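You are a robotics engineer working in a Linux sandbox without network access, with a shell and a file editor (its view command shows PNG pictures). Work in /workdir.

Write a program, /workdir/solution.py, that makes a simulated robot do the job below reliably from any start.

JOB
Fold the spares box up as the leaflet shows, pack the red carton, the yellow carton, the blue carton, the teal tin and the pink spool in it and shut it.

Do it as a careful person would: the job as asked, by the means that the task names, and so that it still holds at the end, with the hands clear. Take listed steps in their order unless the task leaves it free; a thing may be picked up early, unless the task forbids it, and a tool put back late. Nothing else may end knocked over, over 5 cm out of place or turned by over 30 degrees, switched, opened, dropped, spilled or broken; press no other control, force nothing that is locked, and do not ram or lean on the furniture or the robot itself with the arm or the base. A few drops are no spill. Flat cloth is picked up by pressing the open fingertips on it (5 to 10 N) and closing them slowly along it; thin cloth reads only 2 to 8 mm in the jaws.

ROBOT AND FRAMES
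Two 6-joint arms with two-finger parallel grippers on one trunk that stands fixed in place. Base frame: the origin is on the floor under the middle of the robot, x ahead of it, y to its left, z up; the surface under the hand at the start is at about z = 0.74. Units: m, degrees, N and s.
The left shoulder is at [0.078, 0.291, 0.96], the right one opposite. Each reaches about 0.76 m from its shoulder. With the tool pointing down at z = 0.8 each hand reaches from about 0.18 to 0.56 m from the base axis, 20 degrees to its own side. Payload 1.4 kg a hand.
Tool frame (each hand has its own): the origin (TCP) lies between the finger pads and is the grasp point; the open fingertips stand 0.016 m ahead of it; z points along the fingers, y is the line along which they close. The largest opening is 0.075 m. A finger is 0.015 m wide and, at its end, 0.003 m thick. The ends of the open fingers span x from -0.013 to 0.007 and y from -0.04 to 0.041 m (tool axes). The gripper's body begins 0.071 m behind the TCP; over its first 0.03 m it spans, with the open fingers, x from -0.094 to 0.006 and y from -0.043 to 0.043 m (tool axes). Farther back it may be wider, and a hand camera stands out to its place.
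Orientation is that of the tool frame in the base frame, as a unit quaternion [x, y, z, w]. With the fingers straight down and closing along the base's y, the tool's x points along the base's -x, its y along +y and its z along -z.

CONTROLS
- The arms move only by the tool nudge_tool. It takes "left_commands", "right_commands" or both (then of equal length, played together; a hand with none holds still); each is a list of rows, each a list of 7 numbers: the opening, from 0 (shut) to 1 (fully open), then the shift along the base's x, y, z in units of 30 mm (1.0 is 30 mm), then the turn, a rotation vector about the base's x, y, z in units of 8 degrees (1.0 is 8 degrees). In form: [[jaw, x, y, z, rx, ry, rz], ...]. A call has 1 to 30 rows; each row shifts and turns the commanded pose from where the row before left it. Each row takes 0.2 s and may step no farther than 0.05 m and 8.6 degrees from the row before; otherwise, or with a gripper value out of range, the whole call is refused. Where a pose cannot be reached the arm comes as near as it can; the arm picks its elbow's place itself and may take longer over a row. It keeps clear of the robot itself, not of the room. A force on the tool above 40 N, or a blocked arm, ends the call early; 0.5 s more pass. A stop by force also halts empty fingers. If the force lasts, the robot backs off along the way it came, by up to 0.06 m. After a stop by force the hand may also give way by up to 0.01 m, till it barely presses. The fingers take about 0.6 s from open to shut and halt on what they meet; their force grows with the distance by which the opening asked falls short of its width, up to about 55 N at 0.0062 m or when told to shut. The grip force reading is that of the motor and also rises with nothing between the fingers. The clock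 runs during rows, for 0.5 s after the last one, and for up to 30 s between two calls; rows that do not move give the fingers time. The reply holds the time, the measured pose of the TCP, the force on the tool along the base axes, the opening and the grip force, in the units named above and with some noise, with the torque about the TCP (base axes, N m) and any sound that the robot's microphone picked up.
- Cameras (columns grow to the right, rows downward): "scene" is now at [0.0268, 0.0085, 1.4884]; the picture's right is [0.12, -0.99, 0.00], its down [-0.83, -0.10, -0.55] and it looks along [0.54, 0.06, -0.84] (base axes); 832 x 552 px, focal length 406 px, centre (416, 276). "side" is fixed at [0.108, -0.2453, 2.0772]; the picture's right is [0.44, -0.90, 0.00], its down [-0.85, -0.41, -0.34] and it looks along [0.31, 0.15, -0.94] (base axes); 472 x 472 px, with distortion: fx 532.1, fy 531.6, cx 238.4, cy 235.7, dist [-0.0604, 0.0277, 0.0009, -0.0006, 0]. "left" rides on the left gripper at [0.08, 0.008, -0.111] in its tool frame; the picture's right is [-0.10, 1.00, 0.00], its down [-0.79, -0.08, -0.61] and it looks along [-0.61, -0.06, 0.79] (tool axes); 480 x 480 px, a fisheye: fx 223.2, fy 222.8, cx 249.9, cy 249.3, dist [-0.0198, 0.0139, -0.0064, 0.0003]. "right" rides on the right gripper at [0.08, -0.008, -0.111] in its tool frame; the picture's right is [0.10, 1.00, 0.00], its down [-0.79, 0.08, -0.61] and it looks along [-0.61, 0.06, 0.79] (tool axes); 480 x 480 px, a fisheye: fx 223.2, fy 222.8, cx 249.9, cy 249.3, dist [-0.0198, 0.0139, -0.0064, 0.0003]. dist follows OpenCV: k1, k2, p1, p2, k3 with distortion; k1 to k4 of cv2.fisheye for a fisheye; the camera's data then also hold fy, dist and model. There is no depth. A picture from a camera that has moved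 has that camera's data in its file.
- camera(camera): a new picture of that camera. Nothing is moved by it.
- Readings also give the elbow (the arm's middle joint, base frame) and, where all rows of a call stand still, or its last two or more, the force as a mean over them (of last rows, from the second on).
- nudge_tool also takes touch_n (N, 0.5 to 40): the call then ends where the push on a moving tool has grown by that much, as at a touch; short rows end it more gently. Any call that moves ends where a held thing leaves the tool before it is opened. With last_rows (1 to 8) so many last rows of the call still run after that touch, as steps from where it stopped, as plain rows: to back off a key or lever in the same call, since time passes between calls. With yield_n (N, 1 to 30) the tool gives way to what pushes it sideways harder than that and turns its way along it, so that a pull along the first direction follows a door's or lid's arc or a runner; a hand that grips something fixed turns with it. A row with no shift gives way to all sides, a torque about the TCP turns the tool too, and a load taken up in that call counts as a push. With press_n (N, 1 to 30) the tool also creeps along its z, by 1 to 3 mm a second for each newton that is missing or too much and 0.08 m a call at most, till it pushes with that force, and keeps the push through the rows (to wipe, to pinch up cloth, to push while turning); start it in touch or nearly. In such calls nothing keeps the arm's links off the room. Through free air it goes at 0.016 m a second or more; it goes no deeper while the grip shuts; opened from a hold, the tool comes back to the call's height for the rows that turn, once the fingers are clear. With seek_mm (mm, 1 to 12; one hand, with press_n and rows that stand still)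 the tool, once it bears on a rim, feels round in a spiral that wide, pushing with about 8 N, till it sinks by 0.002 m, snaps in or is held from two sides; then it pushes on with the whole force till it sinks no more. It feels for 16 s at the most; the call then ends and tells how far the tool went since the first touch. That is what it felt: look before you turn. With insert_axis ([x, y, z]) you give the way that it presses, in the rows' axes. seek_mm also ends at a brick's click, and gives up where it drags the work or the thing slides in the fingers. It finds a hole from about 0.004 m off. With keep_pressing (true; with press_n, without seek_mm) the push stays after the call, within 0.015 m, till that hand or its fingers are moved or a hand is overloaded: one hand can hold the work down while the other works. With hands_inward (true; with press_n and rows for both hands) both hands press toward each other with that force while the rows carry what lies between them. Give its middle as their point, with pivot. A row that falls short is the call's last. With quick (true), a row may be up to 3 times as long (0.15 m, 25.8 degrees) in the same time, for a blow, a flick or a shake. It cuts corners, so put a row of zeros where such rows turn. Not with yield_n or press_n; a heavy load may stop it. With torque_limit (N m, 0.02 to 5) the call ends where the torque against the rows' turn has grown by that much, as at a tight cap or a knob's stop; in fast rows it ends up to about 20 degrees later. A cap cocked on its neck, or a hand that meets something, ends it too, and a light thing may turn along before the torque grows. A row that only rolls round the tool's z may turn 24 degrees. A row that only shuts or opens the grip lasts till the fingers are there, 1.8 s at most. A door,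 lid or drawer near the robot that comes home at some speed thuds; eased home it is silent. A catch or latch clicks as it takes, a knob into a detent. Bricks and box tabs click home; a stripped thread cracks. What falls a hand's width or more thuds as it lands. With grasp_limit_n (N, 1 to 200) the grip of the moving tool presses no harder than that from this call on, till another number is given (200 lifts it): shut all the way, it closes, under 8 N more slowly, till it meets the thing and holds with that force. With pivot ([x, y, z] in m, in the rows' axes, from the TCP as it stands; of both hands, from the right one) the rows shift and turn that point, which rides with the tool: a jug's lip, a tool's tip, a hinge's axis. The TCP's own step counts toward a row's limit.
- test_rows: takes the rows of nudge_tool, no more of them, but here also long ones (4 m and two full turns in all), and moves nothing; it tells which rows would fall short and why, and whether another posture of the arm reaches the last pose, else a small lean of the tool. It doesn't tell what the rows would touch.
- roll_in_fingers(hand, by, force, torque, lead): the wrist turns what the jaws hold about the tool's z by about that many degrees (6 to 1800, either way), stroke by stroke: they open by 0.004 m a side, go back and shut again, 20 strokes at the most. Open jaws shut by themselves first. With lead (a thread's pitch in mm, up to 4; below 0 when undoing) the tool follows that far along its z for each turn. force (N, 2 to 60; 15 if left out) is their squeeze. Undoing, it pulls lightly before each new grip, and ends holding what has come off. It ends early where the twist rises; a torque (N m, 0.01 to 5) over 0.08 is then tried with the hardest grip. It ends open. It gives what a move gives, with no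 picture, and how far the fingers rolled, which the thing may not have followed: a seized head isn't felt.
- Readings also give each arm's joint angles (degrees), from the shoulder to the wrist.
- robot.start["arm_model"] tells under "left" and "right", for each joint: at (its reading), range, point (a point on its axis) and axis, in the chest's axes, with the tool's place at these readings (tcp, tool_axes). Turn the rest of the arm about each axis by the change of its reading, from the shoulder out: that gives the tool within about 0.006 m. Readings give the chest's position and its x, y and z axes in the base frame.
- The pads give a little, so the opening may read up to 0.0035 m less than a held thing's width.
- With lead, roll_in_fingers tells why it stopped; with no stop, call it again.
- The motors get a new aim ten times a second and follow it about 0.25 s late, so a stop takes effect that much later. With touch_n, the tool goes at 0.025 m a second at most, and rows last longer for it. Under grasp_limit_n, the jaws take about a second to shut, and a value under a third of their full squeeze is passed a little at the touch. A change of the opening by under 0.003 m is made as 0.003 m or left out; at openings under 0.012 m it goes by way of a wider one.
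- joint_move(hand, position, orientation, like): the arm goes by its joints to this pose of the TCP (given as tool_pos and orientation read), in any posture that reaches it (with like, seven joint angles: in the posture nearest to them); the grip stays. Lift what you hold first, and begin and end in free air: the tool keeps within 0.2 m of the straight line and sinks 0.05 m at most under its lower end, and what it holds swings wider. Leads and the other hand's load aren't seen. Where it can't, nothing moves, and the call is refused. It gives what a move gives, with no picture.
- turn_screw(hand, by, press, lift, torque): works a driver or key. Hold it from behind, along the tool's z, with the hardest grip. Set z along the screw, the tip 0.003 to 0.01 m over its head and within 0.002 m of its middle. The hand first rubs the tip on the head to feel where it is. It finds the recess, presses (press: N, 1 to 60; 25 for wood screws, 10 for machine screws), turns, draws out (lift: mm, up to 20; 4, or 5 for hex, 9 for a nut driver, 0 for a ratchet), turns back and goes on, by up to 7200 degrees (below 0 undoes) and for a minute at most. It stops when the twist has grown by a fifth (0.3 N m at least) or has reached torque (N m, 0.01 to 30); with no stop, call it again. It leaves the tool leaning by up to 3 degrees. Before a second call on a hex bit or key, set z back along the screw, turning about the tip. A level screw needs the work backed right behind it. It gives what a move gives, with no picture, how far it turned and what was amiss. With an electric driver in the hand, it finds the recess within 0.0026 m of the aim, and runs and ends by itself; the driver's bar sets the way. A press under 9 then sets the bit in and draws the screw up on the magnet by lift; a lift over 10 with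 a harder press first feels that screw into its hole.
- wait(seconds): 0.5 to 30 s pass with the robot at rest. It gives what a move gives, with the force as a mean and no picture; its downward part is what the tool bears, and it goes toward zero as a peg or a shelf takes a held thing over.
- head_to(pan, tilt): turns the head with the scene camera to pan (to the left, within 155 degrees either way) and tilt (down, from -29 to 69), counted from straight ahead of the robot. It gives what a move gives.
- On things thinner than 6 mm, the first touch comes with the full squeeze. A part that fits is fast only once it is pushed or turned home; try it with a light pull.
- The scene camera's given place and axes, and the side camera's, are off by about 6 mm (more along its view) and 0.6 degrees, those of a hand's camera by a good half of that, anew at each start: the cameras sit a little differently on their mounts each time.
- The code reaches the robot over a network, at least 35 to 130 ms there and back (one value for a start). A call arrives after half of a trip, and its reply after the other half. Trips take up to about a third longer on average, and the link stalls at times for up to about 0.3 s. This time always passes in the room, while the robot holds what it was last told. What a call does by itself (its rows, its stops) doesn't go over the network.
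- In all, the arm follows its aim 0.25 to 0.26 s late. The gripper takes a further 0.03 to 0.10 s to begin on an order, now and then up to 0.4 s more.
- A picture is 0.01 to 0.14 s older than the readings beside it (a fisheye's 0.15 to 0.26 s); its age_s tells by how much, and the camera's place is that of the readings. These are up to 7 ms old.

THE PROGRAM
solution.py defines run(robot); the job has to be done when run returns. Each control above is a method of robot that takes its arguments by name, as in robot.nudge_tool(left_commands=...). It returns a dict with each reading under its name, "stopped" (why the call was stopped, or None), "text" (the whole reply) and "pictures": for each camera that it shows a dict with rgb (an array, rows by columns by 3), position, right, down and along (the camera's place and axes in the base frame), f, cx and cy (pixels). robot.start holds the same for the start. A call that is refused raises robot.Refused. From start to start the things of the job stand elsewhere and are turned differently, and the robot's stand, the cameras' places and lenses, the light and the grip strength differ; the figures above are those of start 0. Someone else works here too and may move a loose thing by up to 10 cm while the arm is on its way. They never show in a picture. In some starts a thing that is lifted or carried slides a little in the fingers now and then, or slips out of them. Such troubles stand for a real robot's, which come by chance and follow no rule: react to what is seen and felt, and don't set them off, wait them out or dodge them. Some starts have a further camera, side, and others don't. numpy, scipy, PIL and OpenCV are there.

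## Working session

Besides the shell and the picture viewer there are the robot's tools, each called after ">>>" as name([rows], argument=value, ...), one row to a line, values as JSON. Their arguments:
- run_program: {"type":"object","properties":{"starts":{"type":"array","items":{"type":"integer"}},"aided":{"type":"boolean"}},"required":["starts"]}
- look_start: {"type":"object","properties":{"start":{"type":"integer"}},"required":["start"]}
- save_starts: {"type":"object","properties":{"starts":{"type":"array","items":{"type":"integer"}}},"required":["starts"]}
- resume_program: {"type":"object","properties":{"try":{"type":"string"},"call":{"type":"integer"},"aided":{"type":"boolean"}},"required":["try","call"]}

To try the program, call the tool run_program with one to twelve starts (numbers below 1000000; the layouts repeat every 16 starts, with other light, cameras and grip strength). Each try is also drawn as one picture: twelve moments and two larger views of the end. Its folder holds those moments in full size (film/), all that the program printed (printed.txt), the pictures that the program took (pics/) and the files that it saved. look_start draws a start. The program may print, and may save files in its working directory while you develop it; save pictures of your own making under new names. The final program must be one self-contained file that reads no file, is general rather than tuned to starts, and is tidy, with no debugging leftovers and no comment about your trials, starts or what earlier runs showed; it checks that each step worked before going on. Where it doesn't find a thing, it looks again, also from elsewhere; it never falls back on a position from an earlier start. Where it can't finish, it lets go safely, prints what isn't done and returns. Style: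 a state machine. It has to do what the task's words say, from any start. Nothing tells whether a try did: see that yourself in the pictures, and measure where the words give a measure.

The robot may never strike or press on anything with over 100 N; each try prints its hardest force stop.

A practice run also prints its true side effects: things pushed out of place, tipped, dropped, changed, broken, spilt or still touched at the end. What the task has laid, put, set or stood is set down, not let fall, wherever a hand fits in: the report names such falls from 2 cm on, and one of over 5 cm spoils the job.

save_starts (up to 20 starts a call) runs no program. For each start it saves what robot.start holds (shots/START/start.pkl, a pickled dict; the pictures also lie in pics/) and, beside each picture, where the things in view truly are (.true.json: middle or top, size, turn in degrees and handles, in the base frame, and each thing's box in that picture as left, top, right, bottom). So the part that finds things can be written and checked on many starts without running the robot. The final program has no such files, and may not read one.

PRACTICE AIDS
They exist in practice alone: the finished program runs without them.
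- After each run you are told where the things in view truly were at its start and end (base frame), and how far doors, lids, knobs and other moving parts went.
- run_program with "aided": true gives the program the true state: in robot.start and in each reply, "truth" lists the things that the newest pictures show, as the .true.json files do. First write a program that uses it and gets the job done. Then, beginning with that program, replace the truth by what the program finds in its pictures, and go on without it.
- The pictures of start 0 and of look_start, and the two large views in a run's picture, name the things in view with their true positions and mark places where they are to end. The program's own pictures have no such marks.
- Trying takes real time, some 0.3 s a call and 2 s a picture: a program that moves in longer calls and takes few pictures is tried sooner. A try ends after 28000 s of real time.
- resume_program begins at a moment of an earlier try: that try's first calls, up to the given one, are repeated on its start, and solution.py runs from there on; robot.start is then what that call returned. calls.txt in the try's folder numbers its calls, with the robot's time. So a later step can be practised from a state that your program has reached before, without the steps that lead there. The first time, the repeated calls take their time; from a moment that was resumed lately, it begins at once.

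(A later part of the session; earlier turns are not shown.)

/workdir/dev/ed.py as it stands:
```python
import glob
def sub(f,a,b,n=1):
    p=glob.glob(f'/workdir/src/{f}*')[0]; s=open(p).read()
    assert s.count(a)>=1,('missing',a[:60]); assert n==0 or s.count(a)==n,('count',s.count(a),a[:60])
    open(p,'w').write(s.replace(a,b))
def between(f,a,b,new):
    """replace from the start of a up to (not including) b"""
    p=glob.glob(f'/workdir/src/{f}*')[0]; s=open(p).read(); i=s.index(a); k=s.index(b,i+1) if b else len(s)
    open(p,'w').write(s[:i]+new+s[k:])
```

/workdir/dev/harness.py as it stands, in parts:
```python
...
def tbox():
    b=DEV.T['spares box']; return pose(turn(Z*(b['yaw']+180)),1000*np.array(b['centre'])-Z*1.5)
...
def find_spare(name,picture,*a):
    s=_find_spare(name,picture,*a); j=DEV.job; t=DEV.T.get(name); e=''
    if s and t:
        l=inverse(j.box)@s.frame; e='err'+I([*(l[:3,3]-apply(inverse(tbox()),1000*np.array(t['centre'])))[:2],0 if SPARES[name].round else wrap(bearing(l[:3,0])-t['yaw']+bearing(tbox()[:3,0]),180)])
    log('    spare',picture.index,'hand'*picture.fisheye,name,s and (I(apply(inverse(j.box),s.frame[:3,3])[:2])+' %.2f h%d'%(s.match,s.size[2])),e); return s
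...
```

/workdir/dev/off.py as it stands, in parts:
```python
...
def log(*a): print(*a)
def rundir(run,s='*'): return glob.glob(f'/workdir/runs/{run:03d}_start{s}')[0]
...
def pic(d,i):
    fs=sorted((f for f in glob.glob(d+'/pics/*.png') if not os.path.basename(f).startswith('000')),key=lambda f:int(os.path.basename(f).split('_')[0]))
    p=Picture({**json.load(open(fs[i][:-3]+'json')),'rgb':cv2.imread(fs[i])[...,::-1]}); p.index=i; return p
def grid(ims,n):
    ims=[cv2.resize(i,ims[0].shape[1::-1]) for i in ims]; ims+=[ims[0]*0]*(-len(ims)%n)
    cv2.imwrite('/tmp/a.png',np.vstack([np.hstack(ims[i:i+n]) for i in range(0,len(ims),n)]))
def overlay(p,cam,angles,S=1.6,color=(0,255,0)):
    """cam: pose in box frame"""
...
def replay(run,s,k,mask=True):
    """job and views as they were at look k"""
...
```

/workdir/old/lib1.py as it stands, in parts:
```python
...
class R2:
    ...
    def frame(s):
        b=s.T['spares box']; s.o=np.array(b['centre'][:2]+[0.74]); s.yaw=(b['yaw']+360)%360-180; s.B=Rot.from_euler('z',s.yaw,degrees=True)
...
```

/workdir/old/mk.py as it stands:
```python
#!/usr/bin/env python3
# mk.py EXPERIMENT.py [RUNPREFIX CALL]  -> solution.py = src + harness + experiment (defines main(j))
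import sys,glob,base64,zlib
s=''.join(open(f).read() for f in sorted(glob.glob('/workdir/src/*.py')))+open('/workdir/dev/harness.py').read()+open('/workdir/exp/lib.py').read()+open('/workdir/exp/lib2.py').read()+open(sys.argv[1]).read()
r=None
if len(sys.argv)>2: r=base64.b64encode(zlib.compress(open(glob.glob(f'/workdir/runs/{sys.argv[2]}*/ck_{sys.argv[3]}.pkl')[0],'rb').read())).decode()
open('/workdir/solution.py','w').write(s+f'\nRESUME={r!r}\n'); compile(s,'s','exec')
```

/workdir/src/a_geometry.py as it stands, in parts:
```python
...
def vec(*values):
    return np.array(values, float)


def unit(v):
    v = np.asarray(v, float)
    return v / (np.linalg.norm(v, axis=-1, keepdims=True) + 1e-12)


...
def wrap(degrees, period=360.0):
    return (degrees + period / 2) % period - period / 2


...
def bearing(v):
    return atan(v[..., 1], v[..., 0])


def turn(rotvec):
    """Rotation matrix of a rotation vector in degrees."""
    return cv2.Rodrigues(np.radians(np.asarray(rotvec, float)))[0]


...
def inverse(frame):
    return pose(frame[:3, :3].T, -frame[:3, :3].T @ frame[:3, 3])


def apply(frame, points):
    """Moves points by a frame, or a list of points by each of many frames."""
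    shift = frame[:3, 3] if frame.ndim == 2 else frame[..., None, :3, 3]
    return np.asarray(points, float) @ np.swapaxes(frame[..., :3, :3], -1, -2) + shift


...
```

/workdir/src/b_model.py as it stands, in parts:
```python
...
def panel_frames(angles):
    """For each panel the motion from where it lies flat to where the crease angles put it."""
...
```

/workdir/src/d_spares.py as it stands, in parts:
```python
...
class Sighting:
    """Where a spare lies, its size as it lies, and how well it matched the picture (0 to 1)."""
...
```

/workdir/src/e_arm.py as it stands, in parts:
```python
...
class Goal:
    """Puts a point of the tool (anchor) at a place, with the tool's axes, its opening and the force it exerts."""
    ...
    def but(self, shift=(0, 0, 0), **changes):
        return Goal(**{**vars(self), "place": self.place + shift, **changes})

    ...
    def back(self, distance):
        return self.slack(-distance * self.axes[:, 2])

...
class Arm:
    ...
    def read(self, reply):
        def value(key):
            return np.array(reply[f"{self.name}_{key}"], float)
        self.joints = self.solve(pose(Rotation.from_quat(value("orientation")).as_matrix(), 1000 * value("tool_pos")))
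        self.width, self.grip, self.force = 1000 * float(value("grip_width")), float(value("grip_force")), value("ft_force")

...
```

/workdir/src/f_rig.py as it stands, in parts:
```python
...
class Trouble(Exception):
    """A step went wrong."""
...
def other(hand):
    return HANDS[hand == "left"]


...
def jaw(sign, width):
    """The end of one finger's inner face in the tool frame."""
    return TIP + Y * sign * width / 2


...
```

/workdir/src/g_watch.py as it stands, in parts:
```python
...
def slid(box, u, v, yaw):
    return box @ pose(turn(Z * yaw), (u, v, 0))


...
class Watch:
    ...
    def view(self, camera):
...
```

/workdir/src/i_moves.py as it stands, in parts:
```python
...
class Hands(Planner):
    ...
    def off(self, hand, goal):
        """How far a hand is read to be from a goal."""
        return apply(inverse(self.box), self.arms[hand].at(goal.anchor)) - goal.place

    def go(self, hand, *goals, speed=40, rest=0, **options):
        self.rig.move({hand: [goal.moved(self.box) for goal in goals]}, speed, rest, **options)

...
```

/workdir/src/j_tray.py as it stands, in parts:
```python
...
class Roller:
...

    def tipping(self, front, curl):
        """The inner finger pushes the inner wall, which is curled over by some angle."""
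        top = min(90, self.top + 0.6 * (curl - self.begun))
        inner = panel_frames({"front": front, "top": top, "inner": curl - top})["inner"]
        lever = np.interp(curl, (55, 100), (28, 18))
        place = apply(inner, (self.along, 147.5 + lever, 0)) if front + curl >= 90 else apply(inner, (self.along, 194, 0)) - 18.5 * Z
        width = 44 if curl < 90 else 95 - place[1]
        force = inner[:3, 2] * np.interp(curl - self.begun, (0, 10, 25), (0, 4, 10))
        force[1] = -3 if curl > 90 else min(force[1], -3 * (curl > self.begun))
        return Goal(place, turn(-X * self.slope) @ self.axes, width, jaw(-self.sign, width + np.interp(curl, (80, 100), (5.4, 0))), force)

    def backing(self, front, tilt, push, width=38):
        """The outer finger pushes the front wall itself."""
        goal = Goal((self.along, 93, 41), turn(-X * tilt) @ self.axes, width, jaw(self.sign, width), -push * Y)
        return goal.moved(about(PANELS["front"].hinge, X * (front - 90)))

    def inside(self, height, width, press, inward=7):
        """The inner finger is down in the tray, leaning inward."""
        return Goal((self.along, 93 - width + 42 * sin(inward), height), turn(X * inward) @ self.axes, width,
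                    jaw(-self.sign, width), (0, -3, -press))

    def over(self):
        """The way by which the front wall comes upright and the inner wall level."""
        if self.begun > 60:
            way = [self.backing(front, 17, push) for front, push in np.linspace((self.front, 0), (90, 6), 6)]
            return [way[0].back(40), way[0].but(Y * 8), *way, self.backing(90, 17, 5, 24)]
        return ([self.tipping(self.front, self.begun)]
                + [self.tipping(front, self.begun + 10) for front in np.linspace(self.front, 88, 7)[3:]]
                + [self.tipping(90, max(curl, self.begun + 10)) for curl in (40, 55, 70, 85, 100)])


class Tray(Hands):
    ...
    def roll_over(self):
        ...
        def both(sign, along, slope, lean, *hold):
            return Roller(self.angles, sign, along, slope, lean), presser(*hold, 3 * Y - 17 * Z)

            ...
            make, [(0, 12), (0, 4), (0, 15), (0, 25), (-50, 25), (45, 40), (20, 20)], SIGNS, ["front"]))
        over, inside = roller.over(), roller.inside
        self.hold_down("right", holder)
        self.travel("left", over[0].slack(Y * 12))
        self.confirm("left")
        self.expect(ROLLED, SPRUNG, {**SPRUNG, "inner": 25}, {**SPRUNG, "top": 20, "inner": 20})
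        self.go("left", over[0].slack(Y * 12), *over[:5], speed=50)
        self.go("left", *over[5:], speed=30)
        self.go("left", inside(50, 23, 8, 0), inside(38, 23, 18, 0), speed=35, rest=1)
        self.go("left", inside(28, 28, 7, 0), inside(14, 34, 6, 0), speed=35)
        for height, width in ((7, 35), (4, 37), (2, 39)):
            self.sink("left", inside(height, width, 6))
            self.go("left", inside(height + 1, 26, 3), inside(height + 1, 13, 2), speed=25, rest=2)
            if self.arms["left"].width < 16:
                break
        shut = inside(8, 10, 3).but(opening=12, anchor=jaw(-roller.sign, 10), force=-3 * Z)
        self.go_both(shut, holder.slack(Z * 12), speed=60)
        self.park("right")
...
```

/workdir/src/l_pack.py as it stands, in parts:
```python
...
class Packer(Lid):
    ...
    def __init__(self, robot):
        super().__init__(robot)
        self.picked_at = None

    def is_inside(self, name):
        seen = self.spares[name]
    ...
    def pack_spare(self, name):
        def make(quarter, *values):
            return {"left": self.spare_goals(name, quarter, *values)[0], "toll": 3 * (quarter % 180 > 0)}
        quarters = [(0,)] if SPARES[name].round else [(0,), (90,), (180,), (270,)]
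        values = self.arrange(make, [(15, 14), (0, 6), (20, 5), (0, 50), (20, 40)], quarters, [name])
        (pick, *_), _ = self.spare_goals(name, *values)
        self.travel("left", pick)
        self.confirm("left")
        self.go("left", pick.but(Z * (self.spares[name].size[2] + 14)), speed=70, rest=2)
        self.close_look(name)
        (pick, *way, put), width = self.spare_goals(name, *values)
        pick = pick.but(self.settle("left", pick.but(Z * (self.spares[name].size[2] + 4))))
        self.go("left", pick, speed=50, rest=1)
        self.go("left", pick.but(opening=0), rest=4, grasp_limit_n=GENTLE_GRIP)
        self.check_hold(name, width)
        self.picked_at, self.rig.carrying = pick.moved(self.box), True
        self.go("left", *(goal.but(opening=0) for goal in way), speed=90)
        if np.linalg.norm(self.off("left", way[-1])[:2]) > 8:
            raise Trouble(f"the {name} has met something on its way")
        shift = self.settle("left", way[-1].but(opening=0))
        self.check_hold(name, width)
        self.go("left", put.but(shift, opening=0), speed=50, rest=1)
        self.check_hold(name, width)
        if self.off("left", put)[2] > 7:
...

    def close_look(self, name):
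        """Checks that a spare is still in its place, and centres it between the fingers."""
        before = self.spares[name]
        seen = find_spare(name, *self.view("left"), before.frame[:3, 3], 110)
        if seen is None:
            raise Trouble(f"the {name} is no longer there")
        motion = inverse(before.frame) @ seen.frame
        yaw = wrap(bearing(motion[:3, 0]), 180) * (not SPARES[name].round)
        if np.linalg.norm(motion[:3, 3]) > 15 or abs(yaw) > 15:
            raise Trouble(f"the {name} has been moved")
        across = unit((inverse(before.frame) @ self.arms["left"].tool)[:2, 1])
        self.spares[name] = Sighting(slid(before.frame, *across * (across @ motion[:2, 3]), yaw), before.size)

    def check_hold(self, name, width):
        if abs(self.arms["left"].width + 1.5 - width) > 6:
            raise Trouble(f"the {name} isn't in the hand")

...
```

```bash
cd /workdir && cat src/d_spares.py; sed -n '/^def load/,$p' dev/off.py | head -50; ./sh1 82 12 pack 3 14; sed -n 90,200p dev/harness.py | grep -n "close_look\|find_spare" -A6 | head -40
```

```text
# ---------------------------------------------------------------- the spares and the table

class Spare:
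    """A thing to be packed: its size, its hue as against the wood's, and its slot on the box's floor."""

    def __init__(self, size, hue, slot):
        self.size, self.hue, self.slot = vec(*size), vec(*hue), vec(*slot, CARD)
        self.round = size[0] == size[1]

    def corners(self, size):
        """Corners in its own frame, whose origin is the middle of its foot and whose x runs along it."""
        around = np.arange(0, 360, 15) if self.round else np.arange(45, 360, 90)
        ring = np.c_[cos(around), sin(around)] / cos(around[0]) * size[:2] / 2
        return np.array([(*point, z) for point in ring for z in (0, size[2])])


SPARES = {
    "red carton": Spare((66, 44, 22), (0.2, 0.75), (0, 33)),
    "yellow carton": Spare((52, 40, 22), (0.62, 0.02), (-59, 33)),
    "blue carton": Spare((62, 42, 22), (-1.2, -0.6), (60, 33)),
    "teal tin": Spare((42, 42, 22), (-0.69, -0.82), (-42, -42)),
    "pink spool": Spare((54, 54, 16), (-0.38, 0.2), (36, -42)),
}
GREY = vec(-0.45, -0.22)


class Sighting:
    """Where a spare lies, its size as it lies, and how well it matched the picture (0 to 1)."""

    def __init__(self, frame, size, match=1.0):
        self.frame, self.size, self.match = frame, size, match


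def wood_hue(tones):
    warm = tones[:, 1] + tones[:, 2]
    return np.median(tones[warm > np.percentile(warm, 88) - 0.25], axis=0)[1:]


def find_spare(name, picture, camera, around, radius):
    """Matches a spare's outline and label to the largest patch of its colour near a place; None if nothing matches."""
    spare, eye = SPARES[name], camera[:3, 3]
    length, width, height = spare.size
    level = TABLE_Z + height
    tones, known = top_view(picture, camera, level, np.asarray(around)[:2] - radius, [radius] * 2, 2)
    if known.mean() < 0.2:
        return None
    hues = wood_hue(tones[known]) + [spare.hue, 0 * GREY, GREY, *(other.hue for other in SPARES.values())]

    def kinds(view):
        return np.linalg.norm(view[..., None, 1:] - hues, axis=-1).argmin(-1)
    density = ndimage.gaussian_filter(1.0 * known * (kinds(tones) == 0), 9, mode="constant")
    centre = np.asarray(around)[:2] - radius + 2 * np.array(np.unravel_index(density.argmax(), density.shape))
    kind = kinds(top_view(picture, camera, level, centre - 100, (201, 201), 1)[0])
    body, label = (np.float32(np.take(worth, kind, mode="clip")) for worth in ((1, -0.4, 0, 0), (0.3, -0.3, 0.8, 0.4)))

    def stencil(size, yaw, corners):
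        rays = apply(pose(turn(Z * yaw), (*centre, TABLE_Z)), spare.corners(size)[corners]) - eye
        outline = (eye + rays * (level - eye[2]) / np.minimum(rays[:, 2:], -1))[:, :2] - centre + 75
        return cv2.fillConvexPoly(np.zeros((151, 151), np.float32), cv2.convexHull(np.int32(16 * outline[:, ::-1])), 1, shift=4)
    found = []
    for size in [spare.size] + [vec(length, height, width), vec(width, height, length)] * (not spare.round):
        for yaw in [0] if spare.round else range(0, 180, 3):
            whole, lying = stencil(size, yaw, slice(None)), size[2] == height
            band = stencil(size * (1, 0.4, 1), yaw, slice(1, None, 2)) * np.float32(lying and not spare.round)
            score = cv2.matchTemplate(body, whole - band, cv2.TM_CCORR) + cv2.matchTemplate(label, band, cv2.TM_CCORR)
            shift = np.array(np.unravel_index(cv2.GaussianBlur(score, (0, 0), 1.5).argmax(), score.shape)) - 25
            frame = pose(turn(Z * yaw), (*(centre + shift), TABLE_Z))
            found.append((score.max() * (1 if lying else 0.85), Sighting(frame, size, score.max() / whole.sum())))
    best = max(found, key=lambda pair: pair[0])[1]
    return best if best.match > 0.2 else None


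class Table:
    """The part of the table that the box may use, and how far each place is from the leaflet, which leans back."""
    ORIGIN, PITCH, SIZE, LEAN = vec(40, -800), 4.0, (236, 340), 25

    def __init__(self, picture, camera, box):
        tones, known = top_view(picture, camera, TABLE_Z, self.ORIGIN, self.SIZE, self.PITCH)
        places = self.ORIGIN + self.PITCH * np.dstack(np.indices(self.SIZE))
        ahead, aside = np.moveaxis(places - box[:2, 3], -1, 0)
        warm = cv2.GaussianBlur(tones[..., 1] + tones[..., 2], (0, 0), 1)
        strange = warm < wood_hue(tones[known & (np.abs(ahead) < 180) & (np.abs(aside) < 350)]).sum() + 0.55 * GREY.sum()
        strange = ndimage.binary_opening(strange & known, np.ones((3, 3)))
        self.edge = np.median(np.where(strange & (ahead < 0), places[..., 0], self.ORIGIN[0]).max(0)[np.abs(aside[0]) < 150])
        off_table = (strange[np.abs(ahead[:, 0]) < 150].mean(0) > 0.7) & (aside[0] > 250)
        self.right, self.left = box[1, 3] - 170, places[0, off_table, 1].min(initial=places[0, -1, 1])
        labels, _ = ndimage.label(strange & (ahead > 120) & (np.abs(aside) < 340))
        standing = (labels > 0) & (np.bincount(labels.ravel())[labels] * self.PITCH ** 2 > 12000)
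        standing[-1] = True
        self.distance = self.PITCH * (ndimage.distance_transform_edt(~standing) - ndimage.distance_transform_edt(standing))
        self.distance = ndimage.gaussian_filter(self.distance, 1.5)

    def gap(self, points):
        cells = np.moveaxis((points[..., :2] - self.ORIGIN) / self.PITCH, -1, 0)
        level = ndimage.map_coordinates(self.distance, cells, order=1, mode="nearest")
        return level * cos(self.LEAN) + (points[..., 2] - TABLE_Z) * sin(self.LEAN)


def load(d,n): return restore(pickle.load(open(f'{d}/ck_{n}.pkl','rb')),None)
def pic(d,i):
    fs=sorted((f for f in glob.glob(d+'/pics/*.png') if not os.path.basename(f).startswith('000')),key=lambda f:int(os.path.basename(f).split('_')[0]))
    p=Picture({**json.load(open(fs[i][:-3]+'json')),'rgb':cv2.imread(fs[i])[...,::-1]}); p.index=i; return p
def grid(ims,n):
    ims=[cv2.resize(i,ims[0].shape[1::-1]) for i in ims]; ims+=[ims[0]*0]*(-len(ims)%n)
    cv2.imwrite('/tmp/a.png',np.vstack([np.hstack(ims[i:i+n]) for i in range(0,len(ims),n)]))
def overlay(p,cam,angles,S=1.6,color=(0,255,0)):
    """cam: pose in box frame"""
    im=cv2.resize(p.rgb,None,fx=S,fy=S,interpolation=cv2.INTER_CUBIC); im=(255*(im/255.)**0.8).astype(np.uint8); v=inverse(cam)
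    if angles is not None:
        fr=panel_frames(angles); eye=cam[:3,3]
        pts=np.vstack([apply(fr[n],np.linspace(a,b,int(np.linalg.norm(a-b)/8)+2)) for n,P in PANELS.items() for a,b in zip(P.outline,np.roll(P.outline,-1,0))])
        pts=pts[Solid(angles).cast(eye,unit(pts-eye))[0]>np.linalg.norm(pts-eye,axis=1)-9]
        for q in ((p.pixels(apply(v,pts))+.5)*S-.5): cv2.circle(im,tuple((q*16).astype(int).tolist()),12,color,-1,cv2.LINE_AA,4)
    if p.fisheye: return np.ascontiguousarray(im[::-1,::-1,::-1][int(110*S):])
    c=(p.pixels(apply(v,vec(0,-60,40)))*S).astype(int); im=np.pad(im,((900,900),(900,900),(0,0))); h,w=int(135*S),int(175*S)
    return cv2.resize(np.ascontiguousarray(im[c[1]+900-h:c[1]+900+h,c[0]+900-w:c[0]+900+w,::-1]),(int(480*S),int(480*S)-int(110*S)))
def replay(run,s,k,mask=True):
    """job and views as they were at look k"""
    d=rundir(run,s); L=pickle.load(open(d+'/looks.pkl','rb'))[k]
    j=load(d,max(n for n in (int(re.search(r'ck_(\d+)',f)[1]) for f in glob.glob(d+'/ck_*')) if n<=L['n']))
    rep=[r for n,c,kw,r in pickle.load(open(d+'/calls.pkl','rb')) if n<=L['n']][-1]
    V=[(pic(d,i),c) for i,c in L['views']]
    for a in j.arms.values():
        a.read(rep)
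        if mask: V[0][0].hide(apply(inverse(V[0][1]),a.balls(a.joints[None],[a.width],a.errors)[0]),RADII)
    j.box,j.angles=L['box'],dict(L['angles']); j.view=lambda c:V[0]; DEV.T=L['T']; DEV.n=L['n']
    return j,V,L
@ 611 pack t=1568
spare 186  red carton [-26 181] 0.60 h22 err[-4 1 2]
spare 186  yellow carton [132 211] 0.49 h22 err[-3 1 3]
spare 186  blue carton [224 140] 0.64 h22 err[-2 2 -2]
spare 186  teal tin [55 273] 0.54 h22 err[-1 1 0]
spare 186  pink spool [183 282] 0.63 h16 err[-1 1 0]
= pack_spare red carton 0.2/0 [180 24 0 20 0 20] at [411 -179 8]  
615 look 79 249 0.96 d[0 0 0] err[3 3 -1] 
616 pac8 L[-26 181 40] off[1 1 1] F[1 0 0] w62.9 
spare 189 hand red carton [-28 200] 0.36 h22 err[-6 19 -88]
# TROUBLE the red carton has been moved close_look<pack_spare
13:_find_spare=find_spare
14:def find_spare(name,picture,*a):
15:    s=_find_spare(name,picture,*a); j=DEV.job; t=DEV.T.get(name); e=''
16-    if s and t:
17-        l=inverse(j.box)@s.frame; e='err'+I([*(l[:3,3]-apply(inverse(tbox()),1000*np.array(t['centre'])))[:2],0 if SPARES[name].round else wrap(bearing(l[:3,0])-t['yaw']+bearing(tbox()[:3,0]),180)])
18-    log('    spare',picture.index,'hand'*picture.fisheye,name,s and (I(apply(inverse(j.box),s.frame[:3,3])[:2])+' %.2f h%d'%(s.match,s.size[2])),e); return s
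19-def plain(o):
20-    if isinstance(o,State): return ('#state',o.name)
21-    if isinstance(o,(Goal,Arm,Table,Sighting)): return ('#obj',type(o).__name__,plain(vars(o)))
```

```bash
cd /workdir && grep -h "spare .* hand" runs/08[12]_*/log.txt | awk '{match($0,/err\[[^]]*\]/); split(substr($0,RSTART+4,RLENGTH-5),o," "); if (o[1]^2+o[2]^2>49 || o[3]^2>36) n[$4]++; t[$4]++} END{for(k in t) print k,n[k]+0,t[k]}'; for s in 0 2 3 7 22; do grep -h -B1 "has been moved close" runs/082_start$s/log.txt | grep spare\  | head -4 | sed "s/^ */$s /"; done
cat > /tmp/v.py <<'EOF'
exec(open('/workdir/dev/off.py').read())
import subprocess
ims=[]
for s in (12,3,0):
    d=rundir(82,s); L=open(d+'/log.txt').read().split('\n')
    idx=[int(L[i-1].split()[1]) for i,l in enumerate(L) if 'has been moved close' in l]
    ims.append(np.ascontiguousarray(pic(d,idx[1]).rgb[::-1,::-1,::-1]))
grid(ims,3)
EOF
python3 /tmp/v.py
```

```text
red 72 87
yellow 1 21
pink 1 20
teal 0 20
blue 3 20
0 spare 163 hand red carton [-84 218] 0.28 h22 err[-7 17 0]
0 spare 169 hand red carton [-85 220] 0.27 h22 err[-7 19 0]
0 spare 175 hand red carton [-85 218] 0.29 h22 err[-7 17 3]
0 spare 199 hand teal tin [-109 281] 0.61 h22 err[-1 2 0]
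2 spare 176 hand red carton [-171 327] 0.59 h22 err[-4 1 -2]
3 spare 164 hand red carton [-214 268] 0.51 h22 err[-6 5 0]
3 spare 170 hand red carton [-225 274] 0.33 h22 err[-17 12 -84]
3 spare 176 hand red carton [-225 275] 0.33 h22 err[-17 12 -84]
3 spare 182 hand red carton [-224 275] 0.34 h22 err[-16 12 -84]
7 spare 158 hand blue carton [173 169] 0.72 h22 err[-4 1 1]
22 spare 174 hand blue carton [193 208] 0.70 h22 err[0 -2 0]
```

View /tmp/a.png

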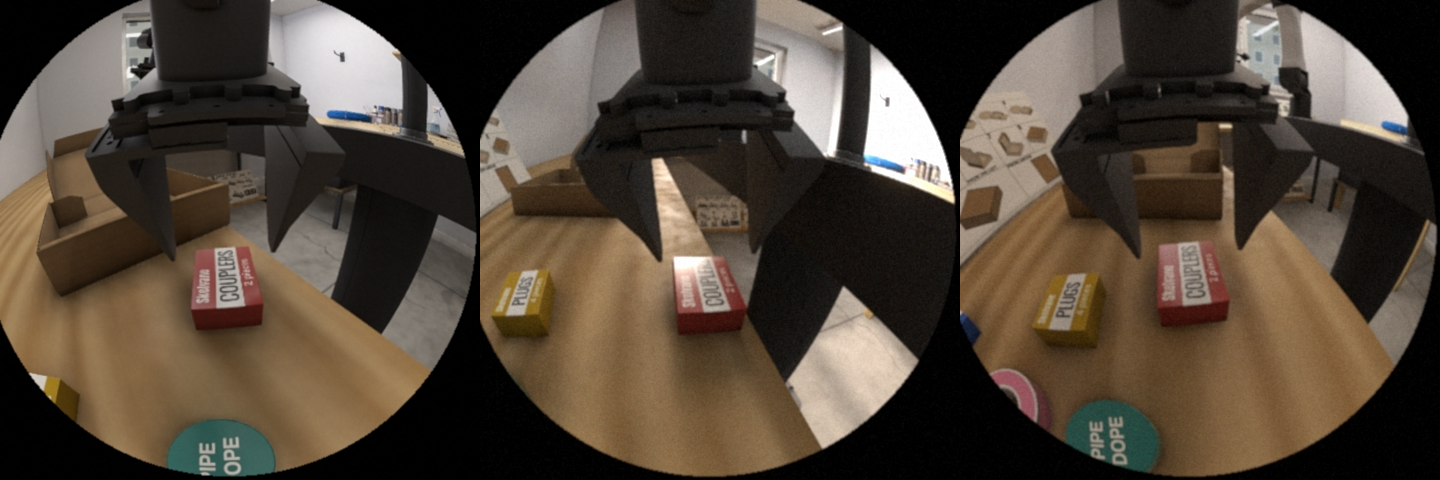

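```bash
cd /workdir && cat > /tmp/e3.py <<'EOF'
exec(open('/workdir/dev/ed.py').read())
between('l_','    def close_look','    def check_hold','''    def close_look(self, name, disputed):
        """Checks with the hand's camera that a spare is still in its place, and centres it between the fingers."""
        before = self.spares[name]
        seen = find_spare(name, *self.view("left"), before.frame[:3, 3], 110)
        if not before.agrees(seen, 15):
            if not disputed:
                self.dispute = before, seen
                raise Trouble(f"the {name} isn't where it was seen")
        elif seen.match > 0.45:
            *shift, yaw = before.way_to(seen)
            across = unit((inverse(before.frame) @ self.arms["left"].tool)[:2, 1])
            self.spares[name] = Sighting(slid(before.frame, *across * (across @ shift), yaw), before.size)

''')
sub('l_','''        self.picked_at = None
''','''        self.picked_at = None
        self.dispute = None, None  # the head's and the hand's sighting of a spare, when they last differed
''')
sub('l_','''        quarters = [(0,)]''','''        disputed = self.spares[name].agrees(self.dispute[0], 5)
        if disputed:  # it hasn't moved, so glare or shade has misled one of the cameras
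            self.spares[name] = max(filter(None, self.dispute), key=lambda seen: seen.match)
        quarters = [(0,)]''')
sub('l_','self.close_look(name)','self.close_look(name, disputed)')
sub('l_','''        self.go("left", pick, speed=50, rest=1)
''','''        self.go("left", pick, speed=50, rest=1)
        if self.off("left", pick)[2] > 8:
            raise Trouble(f"the fingers don't get round the {name}")
''')
sub('d_spares','''        self.frame, self.size, self.match = frame, size, match
''','''        self.frame, self.size, self.match = frame, size, match

    def way_to(self, other):
        """The shift along and across the spare, and the turn, that lead to another sighting."""
        motion = inverse(self.frame) @ other.frame
        return vec(*motion[:2, 3], wrap(bearing(motion[:3, 0]), 180))

    def agrees(self, other, tolerance):
        return other is not None and np.abs(self.way_to(other)).max() < tolerance
''')
EOF
python3 /tmp/e3.py; ./sm 82 14 13; ./sh1 82 14 inner_wall 1 40
```

```text
13:  Sn7 Sn95 Sf8 Sf87 BEf88,Sf86 ~ BEn90,Sn89 ~ FEf82,Sf85 ~ FEn83,Sn88 IW9 FW39,IW17 FW88,WT73,IW104 !344click FW90,WT86,IW94 ~ BW5,L36 BW19,L29 <<the right hand hasn't closed on the card close_on_..the card close_on_card<raise_lid>> BW3,L37 BW22,L28 <<the right hand hasn't closed on the card close_on_..the card close_on_card<raise_lid>> BW23,L39 ~ Wf84,BW26,L37 ~ Wn86,BW27,L39 Fl20(73),BW4,L31 ~ <<the right hand hasn't closed on the card close_on_..ard close_on_card<bend<fold_flap>> Fl75,BW6,L30 R Y B T P L30(43) <<the box doesn't look as it should look<look<shut_l.. as it should look<look<shut_lid>> BW38(46),L52(43),Fl78(73) L52(47) <<the box doesn't look as it should look<look<shut_l.. as it should look<look<shut_lid>> BW48,L45,Fl49(73) L44 <<the wings don't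 go into the box shut_lid..s don't go into the box shut_lid>> BW50,L44,Fl71 L45 <<the wings don't go into the box shut_lid..s don't go into the box shut_lid>> BW49,L45,Fl70 L43 <<the wings don't go into the box shut_lid..s don't go into the box shut_lid>> BW49,L45,Fl69 L42 <<the wings don't go into the box shut_lid..s don't go into the box shut_lid>> BW50,L44,Fl70 L41 <<the wings don't go into the box shut_lid..s don't go into the box shut_lid>> BW52,L43,Fl75 ~ L44 <<the wings don't go into the box shut_lid..s don't go into the box shut_lid>> BW52,L42,Fl76 END 872 t=2139 cpu 303 SHUT
14:  Sf9 Sf89 Sn1 ~ ~ Sn88 ~ BEf91(85),Sf89 BEn25,Sn87 ~ BEn88,Sn87 FEf7,Sf89 FEf89(80),Sf87 FEn82,Sn88 IW10 FW37,IW14 FW37(88),WT0(46),IW14(107) <<the box doesn't look as it should look<look<review..ok<review<squeeze_home<roll_over>> FW49,WT53(34),IW56(71) ~ FW49,WT53(34),IW56(72) <<the box doesn't look as it should look<look<review..ok<review<squeeze_home<roll_over>> FW62(52),WT16(34),IW17(72) ~ <<the box has been moved confirm<take_wall<carry<arr..<carry<arrange<arrange<roll_over>> ~ FW59(16),WT20(33),IW17(72) FW57(16),WT21(32),IW19(72) FW58(16),WT20(32),IW19(72) FW57(16),WT20(32),IW20(72) FW53(16),WT49(32),IW20(71) FW54(16),WT49(32),IW19(72) END 631 t=1527 cpu 172 ROLL_OVER
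@ 366 inner_wall t=860
= roll_over front 1.4/0 [1 -1 -1 17 -16 -64 50 35] at [402 -187 -1]  
369 look 43 220 0.91 d[0 0 0] err[-6 0 0] 
370 hol3 R[-16 -64 11] off[0 0 0] F[1 0 0] w60.3 
371 hol4 R[-16 -64 3] off[-4 -1 1] F[-2 -3 22] w60.1 
374 look 44 169 0.92 d[0 0 0] err[-5 1 -1] 
375 rol20 L[-1 84 84] off[-1 -7 0] F[-1 5 1] w43.4 Sn=85 IW=22 WT=6 FW=90 FEf=91 FEn=90
376 rol21 L[-1 68 53] off[-2 -5 -5] F[-1 3 7] w28.1 g6 IW=50 WT=57 FW=91 FEf=96 FEn=96
! 377 ['stopped in row 13 (left hand): the held thing left the tool']
379 rol22 L[-1 70 38] off[-11 1 -37] F[3 -5 10] w23.1 g2 Sn=88 IW=107 WT=55 FW=89 FEf=90 FEn=90 box=[411 -188 0]
380 rol23 L[-1 59 14] off[-12 0 -11] F[-2 4 5] w33.8 g1 IW=99 WT=48 FW=87 FEf=89 FEn=89 box=[411 -187 0]
381 sin4 L[-1 63 7] off[-3 -5 -3] F[0 3 7] w34.6 g4 IW=102 WT=44 FW=90 FEf=90 FEn=90
382 rol26 L[-1 85 8] off[-7 -5 -3] F[1 1 2] w13.3 g8 IW=121 WT=55
! 383 ['stopped in row 3 (left hand): the held thing left the tool']
384 rol30 L[-1 88 8]off[-4 -3 -4]F[-4 5 2] R[-16 -64 15]off[-5 -1 -4]F[0 0 0] IW=120 WT=58 box=[412 -188 -1]
387 squ2 L[-1 88 8] off[-4 -8 -5] F[-1 1 6] w9.4 g37 WT=59 FW=91 box=[414 -193 -1]
388 squ3 L[-1 88 8] off[-7 -8 -10] F[-1 1 21] w9.4 g37 WT=60 FW=90
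389 squ6 L[-1 88 4] off[-6 -8 -6] F[-1 1 22] w9.6 g22 IW=119
390 squ6 L[-1 88 4] off[-7 -7 -7] F[0 -1 20] w9.9 g16 
391 squ6 L[-1 88 4] off[-8 -7 -7] F[1 -2 20] w9.9 g11 
392 squ7 L[-1 88 8] off[0 -3 4] F[-1 1 0] w28.6 g2 BEn=85 IW=110 WT=47 FW=89 box=[415 -179 -2] tilt2
# 396 look 45 162 0.57 d[0 0 0] err[-58 -95 4] FW 37(88) WT 0(46) IW 14(107)
# TROUBLE the box doesn't look as it should look<look<review<squeeze_home<roll_over
```

```bash
cd /workdir && for s in 0 1 2 3 5 7 12 13 15 20 22; do ./sh1 82 $s inner_wall 1 40 | grep "roll_over front\|rol21\|rol22" | sed 's/.*front [0-9.\/]* //;s/ at \[.*//;s/^[0-9]* rol2. L\[[^]]*\] //;s/FE[fn]=[0-9]* *//g;s/Sn=[0-9]* //;s/FW=[0-9]* //' | tr '\n' '|'; echo; done
cat > /tmp/v.py <<'EOF'
exec(open('/workdir/dev/off.py').read())
ims=[]
for k in (45,46):
    j,V,L=replay(82,14,k,False)
    for p,c in V: ims.append(overlay(p,inverse(tbox())@c,None,1.2))
grid(ims,2)
EOF
python3 /tmp/v.py; ./sh1 82 14 recover 1 12; ./sh1 82 14 inner_wall 2 40 | tail -24
```

```text
[1 0 0 7 -6 -57 57 34]|off[-1 -3 -11] F[0 2 6] w27.6 g7 IW=36 WT=80 |off[-4 0 -24] F[1 -1 10] w23.7 g6 IW=58 WT=98 Sn=90|
[1 7 -4 21 -17 -38 61 44]|off[-2 -3 -7] F[0 4 7] w27.7 g6 WT=70 IW=43 |off[-5 1 -23] F[-1 2 12] w24.1 g6 WT=98 IW=59 box=[430 -156 16]|
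[1 -4 0 23 -6 -83 28 35]|off[0 -3 -9] F[1 1 8] w27.8 g6 WT=79 IW=36 |off[-2 1 -22] F[1 1 12] w23.9 g6 WT=98 IW=59 Sn=90|
[1 -1 0 11 -2 -61 54 34]|off[2 -3 -6] F[-1 5 7] w28.4 g7 WT=68 IW=39 |off[2 1 -21] F[0 2 10] w23.4 g5 WT=98 IW=58 Sn=90|
[1 -2 0 10 -2 -60 54 34]|off[-1 -3 -6] F[0 2 8] w27.3 g5 WT=73 IW=34 |off[-3 0 -23] F[2 -1 12] w23.5 g6 WT=97 IW=59 box=[403 -149 0]|
[1 -2 0 10 -2 -61 53 34]|off[1 -4 -7] F[-2 4 6] w28.6 g7 WT=75 IW=36 |off[0 0 -19] F[3 1 12] w22.7 g6 WT=98 IW=59 box=[387 -161 -3]|
[1 0 0 12 -5 -59 63 32]|off[-2 -3 -11] F[-1 3 6] w28.3 g6 WT=82 IW=34 |off[-4 1 -19] F[1 0 11] w22.1 g6 WT=98 IW=58 |
[1 -4 -1 22 -14 -60 46 39]|off[-1 -3 -7] F[0 4 7] w28.2 g6 WT=72 IW=37 |off[-4 1 -23] F[1 0 12] w23.6 g8 WT=97 IW=60 |
[1 -4 0 7 1 -55 60 35]|off[0 -4 -10] F[-2 6 6] w27.0 g2 WT=80 IW=32 |off[-3 -1 -25] F[3 -1 11] w23.5 g6 WT=98 IW=60 box=[403 -155 0]|
[1 -1 0 9 -3 -57 48 36]|off[1 -4 -8] F[-2 5 6] w27.6 g7 IW=35 WT=77 |off[-2 0 -22] F[1 0 12] w23.7 g6 IW=59 WT=98 Sn=90|
[1 0 0 6 -7 -59 55 33]|off[1 -3 -8] F[-1 5 9] w28.4 g6 WT=73 IW=38 |off[2 1 -18] F[1 0 14] w21.3 g9 WT=97 IW=59 Sn=90|
@ 396 recover t=940
# 400 look 46 246 0.95 d[53 95 -4] err[-4 -1 0] FW 49(52) WT 53(34) IW 56(71)
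411 look 48 213 0.88 d[0 -1 0] err[-5 0 0] 
= roll_over front 0.4/0 [1 -1 0 4 -5 -57 61 32] at [419 -105 -7]  moved
414 look 49 199 0.92 d[0 1 0] err[-5 0 0] 
415 hol3 R[-5 -57 11] off[-1 -1 0] F[0 0 1] w59.3 
416 hol4 R[-5 -57 3] off[-4 -1 1] F[-1 -3 20] w59.3 
419 look 50 136 0.90 d[0 0 0] err[-5 0 0] 
420 rol20 L[-1 109 37] off[0 -3 2] F[0 2 -1] w38.2 g1 FW=68 FEf=87 FEn=88
421 rol21 L[-1 93 41] off[0 -2 3] F[4 2 0] w22.6 g3 IW=79 WT=36 FW=90 FEf=90 FEn=90
422 rol22 L[-1 70 38] off[-11 2 -38] F[2 0 7] w22.1 g1 IW=112 WT=51 FW=89
423 rol23 L[-1 59 14] off[-9 1 -12] F[-1 0 2] w34.6 g1 Sn=88 IW=103 WT=45 FW=88 FEf=89 FEn=89
424 sin4 L[-1 63 7] off[-2 -4 -4] F[0 3 4] w34.6 g3 WT=44 FW=90 FEf=90 FEn=90
! 425 ['stopped in row 9 (left hand): the held thing left the tool']
427 rol26 L[-1 85 8] off[-3 -4 -3] F[7 -2 1] w13.5 g4 IW=120 WT=56 box=[424 -104 -7]
! 428 ['stopped in row 5 (left hand): the held thing left the tool']
! 429 ['stopped in row 4 (left hand): the held thing left the tool']
430 rol30 L[-1 88 8]off[-2 -1 -5]F[2 -1 3] R[-5 -57 15]off[0 1 0]F[-2 0 0] WT=58 box=[425 -105 -7]
433 squ2 L[-1 88 8] off[-3 -5 -5] F[-2 3 7] w9.1 g52 IW=121 WT=59 FW=91 box=[425 -107 -7] tilt1
434 squ3 L[-1 88 8] off[-3 -8 -10] F[-2 2 21] w9.1 g52 IW=120 FW=90 box=[426 -109 -7]
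435 squ6 L[-1 88 4] off[-4 -8 -6] F[0 1 19] w9.4 g22 Sn=89 WT=60
436 squ6 L[-1 88 4] off[-3 -8 -6] F[-1 0 20] w9.6 g16 IW=119
437 squ6 L[-1 88 4] off[-3 -7 -6] F[-1 1 20] w9.6 g10 
438 squ7 L[-1 88 8] off[-1 1 0] F[0 -1 0] w28.6 g2 IW=111 WT=47 FW=89 box=[428 -95 -7] tilt1
# 442 look 51 174 0.60 d[0 0 0] err[-43 -81 -1] FW 49(52) WT 53(34) IW 56(72)
# TROUBLE the box doesn't look as it should look<look<review<squeeze_home<roll_over
```

View /tmp/a.png

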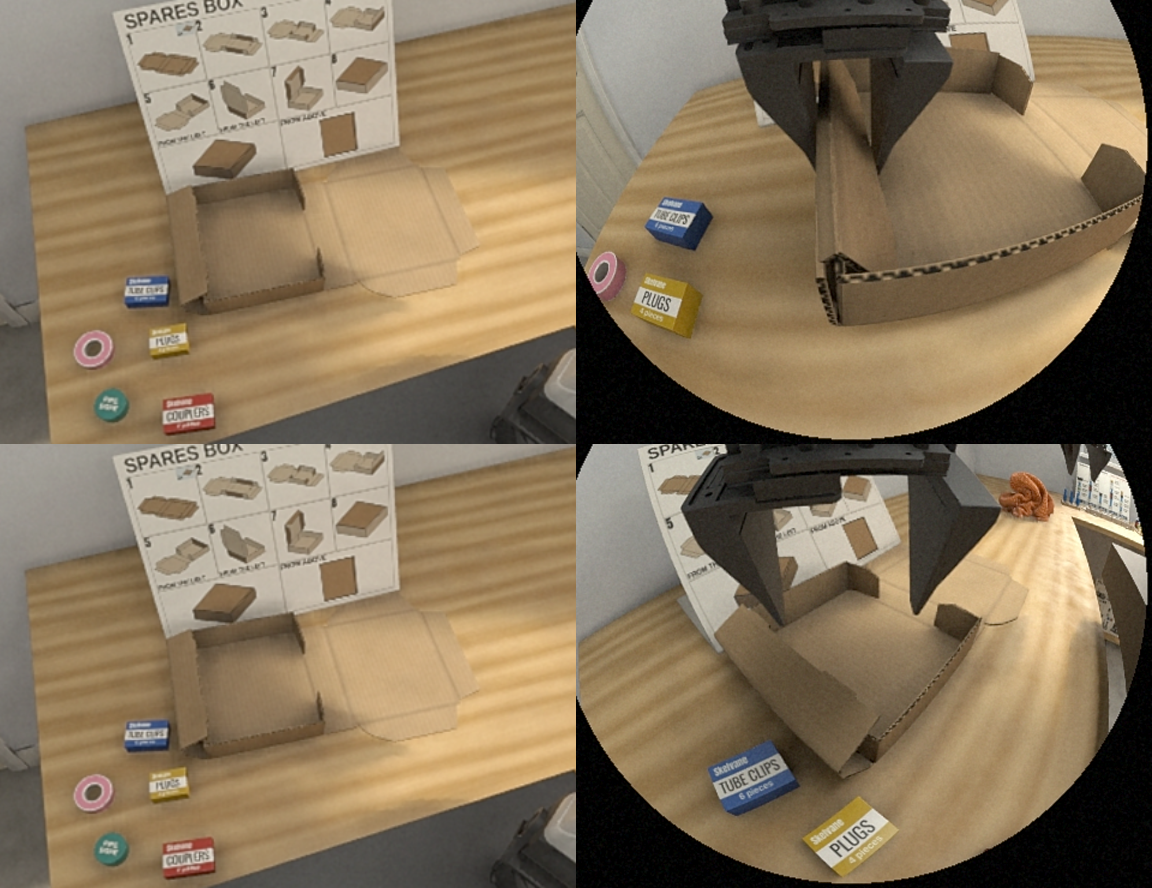

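```bash
cd /workdir && cat > /tmp/e4.py <<'EOF'
exec(open('/workdir/dev/ed.py').read())
between('j_','    def tipping','    def backing','''    def tipping(self, front, curl):
        """The inner finger pushes the inner wall, which is curled over by some angle, near to its crease."""
        top = min(90, self.top + 0.8 * (curl - self.begun))
        inner = panel_frames({"front": front, "top": top, "inner": curl - top})["inner"]
        place = apply(inner, (self.along, 159, 0)) if front + curl >= 100 else apply(inner, (self.along, 194, 0)) + (0, 6, -35)
        width = np.interp(curl, (70, 100), (44, 23))
        force = inner[:3, 2] * np.interp(curl - self.begun, (0, 10, 25, 100), (0, 4, 11, 16))
        force[1] = -3 if curl > 90 else min(force[1], -3 * (curl > self.begun))
        return Goal(place, turn(-X * self.slope) @ self.axes, width, jaw(-self.sign, width + 5.4), force)

''')
sub('j_','''            return [way[0].back(40), way[0].but(Y * 8), *way, self.backing(90, 17, 5, 24)]
''','''            wide, narrow = (self.backing(90, 33, 4, width).but(Z * 4) for width in (30, 15))
            return [way[0].back(40), way[0].but(Y * 8), *way, wide, narrow, narrow.but(force=(0, -4, -20))]
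''')
sub('j_','(40, 55, 70, 85, 100)','(40, 55, 70, 85, 100, 115)')
sub('j_','3 * Y - 17 * Z','4.5 * Y - 19 * Z')
sub('j_','''        self.go("left", inside(50, 23, 8, 0), inside(38, 23, 18, 0), speed=35, rest=1)
''','''        self.go("left", inside(38, 23, 18, 0), speed=35, rest=1)
''')
EOF
python3 /tmp/e4.py; grep -h "^@.*inner_wall" runs/082_start14/log.txt | head -2;  for s in 3 12 15; do grep -h "^@.*inner_wall" runs/082_start$s/log.txt | head -1; done; grep -h "^@.*inner_wall" runs/081_start3/log.txt | head -2; cat mk.py | head -30
```

```text
@ 366 inner_wall t=860
@ 400 inner_wall t=955
@ 349 inner_wall t=803
@ 365 inner_wall t=910
@ 341 inner_wall t=814
@ 340 inner_wall t=784
@ 370 inner_wall t=862
#!/usr/bin/env python3
# mk.py final | mk.py [stop=HANDLER[:N]] [split=FUNC[+LINE],..] [RUN:START:CALL ...]  -> solution.py
import sys,glob,base64,zlib,pickle
a=sys.argv[1:]
s=''.join(open(f).read() for f in sorted(glob.glob('/workdir/src/*.py')))
if a!=['final']:
    stop=a.pop(0)[5:] if a and a[0].startswith('stop=') else None
    split=a.pop(0)[6:].split(',') if a and a[0].startswith('split=') else ()
    cks=[pickle.load(open('/workdir/runs/%03d_start%d/ck_%d.pkl'%tuple(map(int,x.split(':'))),'rb')) for x in a]
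    r=base64.b64encode(zlib.compress(pickle.dumps(cks))).decode() if a else None
    s+=open('/workdir/dev/harness.py').read()+f'\nSTOP={stop!r}\nRESUME={r!r}\nSPLIT={split!r}\n'
open('/workdir/solution.py','w').write(s); compile(s,'s','exec')
```

```bash
cd /workdir && ./sh1 82 13 lid 1 40 | tail -12; ./sh1 82 13 shut 1 40 | tail -14; for d in runs/08[12]_*; do grep -h "^# .*look" $d/log.txt | grep -o "\] BW [0-9]*([0-9]*) L [0-9]*([0-9]*) [0-9]s" | head -1 | sed 's/.*BW [0-9]*(\([0-9]*\)) L [0-9]*(\([0-9]*\)).*/\1\/\2/'; done | tr '\n' ' '
```

```text
364 clo1 L[-102 43 22] off[-2 0 -2] F[3 -1 1] w2.2 g52 
366 rai22 L[-102 49 31] off[-2 4 -2] F[0 1 0] w2.2 g52 L=-1 Sn=91 box=[441 -265 -30] tilt10
367 rai23 R[0 -305 59] off[7 -10 -2] F[1 -3 0] w66.0 box=[447 -260 -30] tilt10
368 rai24 L[-102 43 22]off[-1 14 -5]F[-6 3 9] R[0 -257 130]off[11 -11 3]F[2 -6 0] Fl=2 L=24 BW=15 box=[450 -256 -29]
369 rai25 R[0 -257 130] off[11 -8 4] F[-1 -1 0] w14.6 g1 L=30 BW=10
370 clo1 R[0 -257 130] off[10 -7 5] F[2 -2 1] w2.2 g52 Fl=4 L=31 BW=9
372 rai27 R[0 -19 195] off[3 3 1] F[0 -2 -1] w2.2 g52 Fl=-3 L=85 BEn=87 BW=36 box=[449 -258 -29]
373 rai28 R[0 -255 135] off[5 -5 2] F[-2 0 4] w2.2 g52 L=44 BEn=86 Sn=92 box=[448 -259 -30] tilt1
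374 lea2 R[0 -255 135] off[2 -3 0] F[1 0 1] w24.2 L=38 BW=4
375 lea3 R[-21 -302 175] off[-1 2 0] F[-1 1 0] w24.2 
376 lea1 L[-102 43 22] off[-2 1 -1] F[-1 0 0] w36.3 L=36 BW=5 Sn=91 box=[444 -258 -29]
# 381 look 43 241 0.83 d[-1 14 1] err[0 2 0] BW 5(5) L 36(36)
@ 693 shut t=1741
= shut_lid back 0.0/0 [5 32 20 15 35] at [394 -106 -7]  
695 swi12 L[0 96 25] off[1 5 -1] F[-2 3 1] w0.0 g40 L=29 FW=90 box=[393 -117 -8]
697 swi15 R[0 -279 67] off[0 0 0] F[1 -1 0] w0.0 g38 L=30
698 swi16 R[0 -80 69] off[1 -17 -2] F[1 -9 9] w0.0 g38 L=60 BEn=88 BW=60 BEf=87 FEf=91 box=[395 -106 -7]
699 swi25 R[0 -61 70] off[1 -17 -1] F[0 -7 8] w40.0 L=47 BEn=89 BW=83 BEf=89 box=[396 -106 -7]
700 swi25 R[0 -44 72] off[2 -21 -2] F[1 -9 10] w74.4 L=41 BEn=92 BW=91 BEf=92 box=[397 -101 -7]
701 swi26 L[0 144 99] off[0 2 -1] F[0 0 -2] w32.2 BEn=90 BW=90 BEf=90 FW=89 FEf=90 box=[395 -86 -4]
702 shu13 R[0 -44 74] off[-2 -1 -6] F[1 -2 0] w55.8 L=43 BW=88 BEf=89 box=[393 -74 -5]
# 704 look 80 67 0.47 d[0 0 0] err[1 -32 -2] L 30(43)
# TROUBLE the box doesn't look as it should look<look<shut_lid
14/29 32/7 32/7 31/6 32/7 32/7 31/7 32/6 28/9 32/7 32/6 32/7 5/36 32/7 32/6 33/7 33/7 28/10 26/14 32/7 
```

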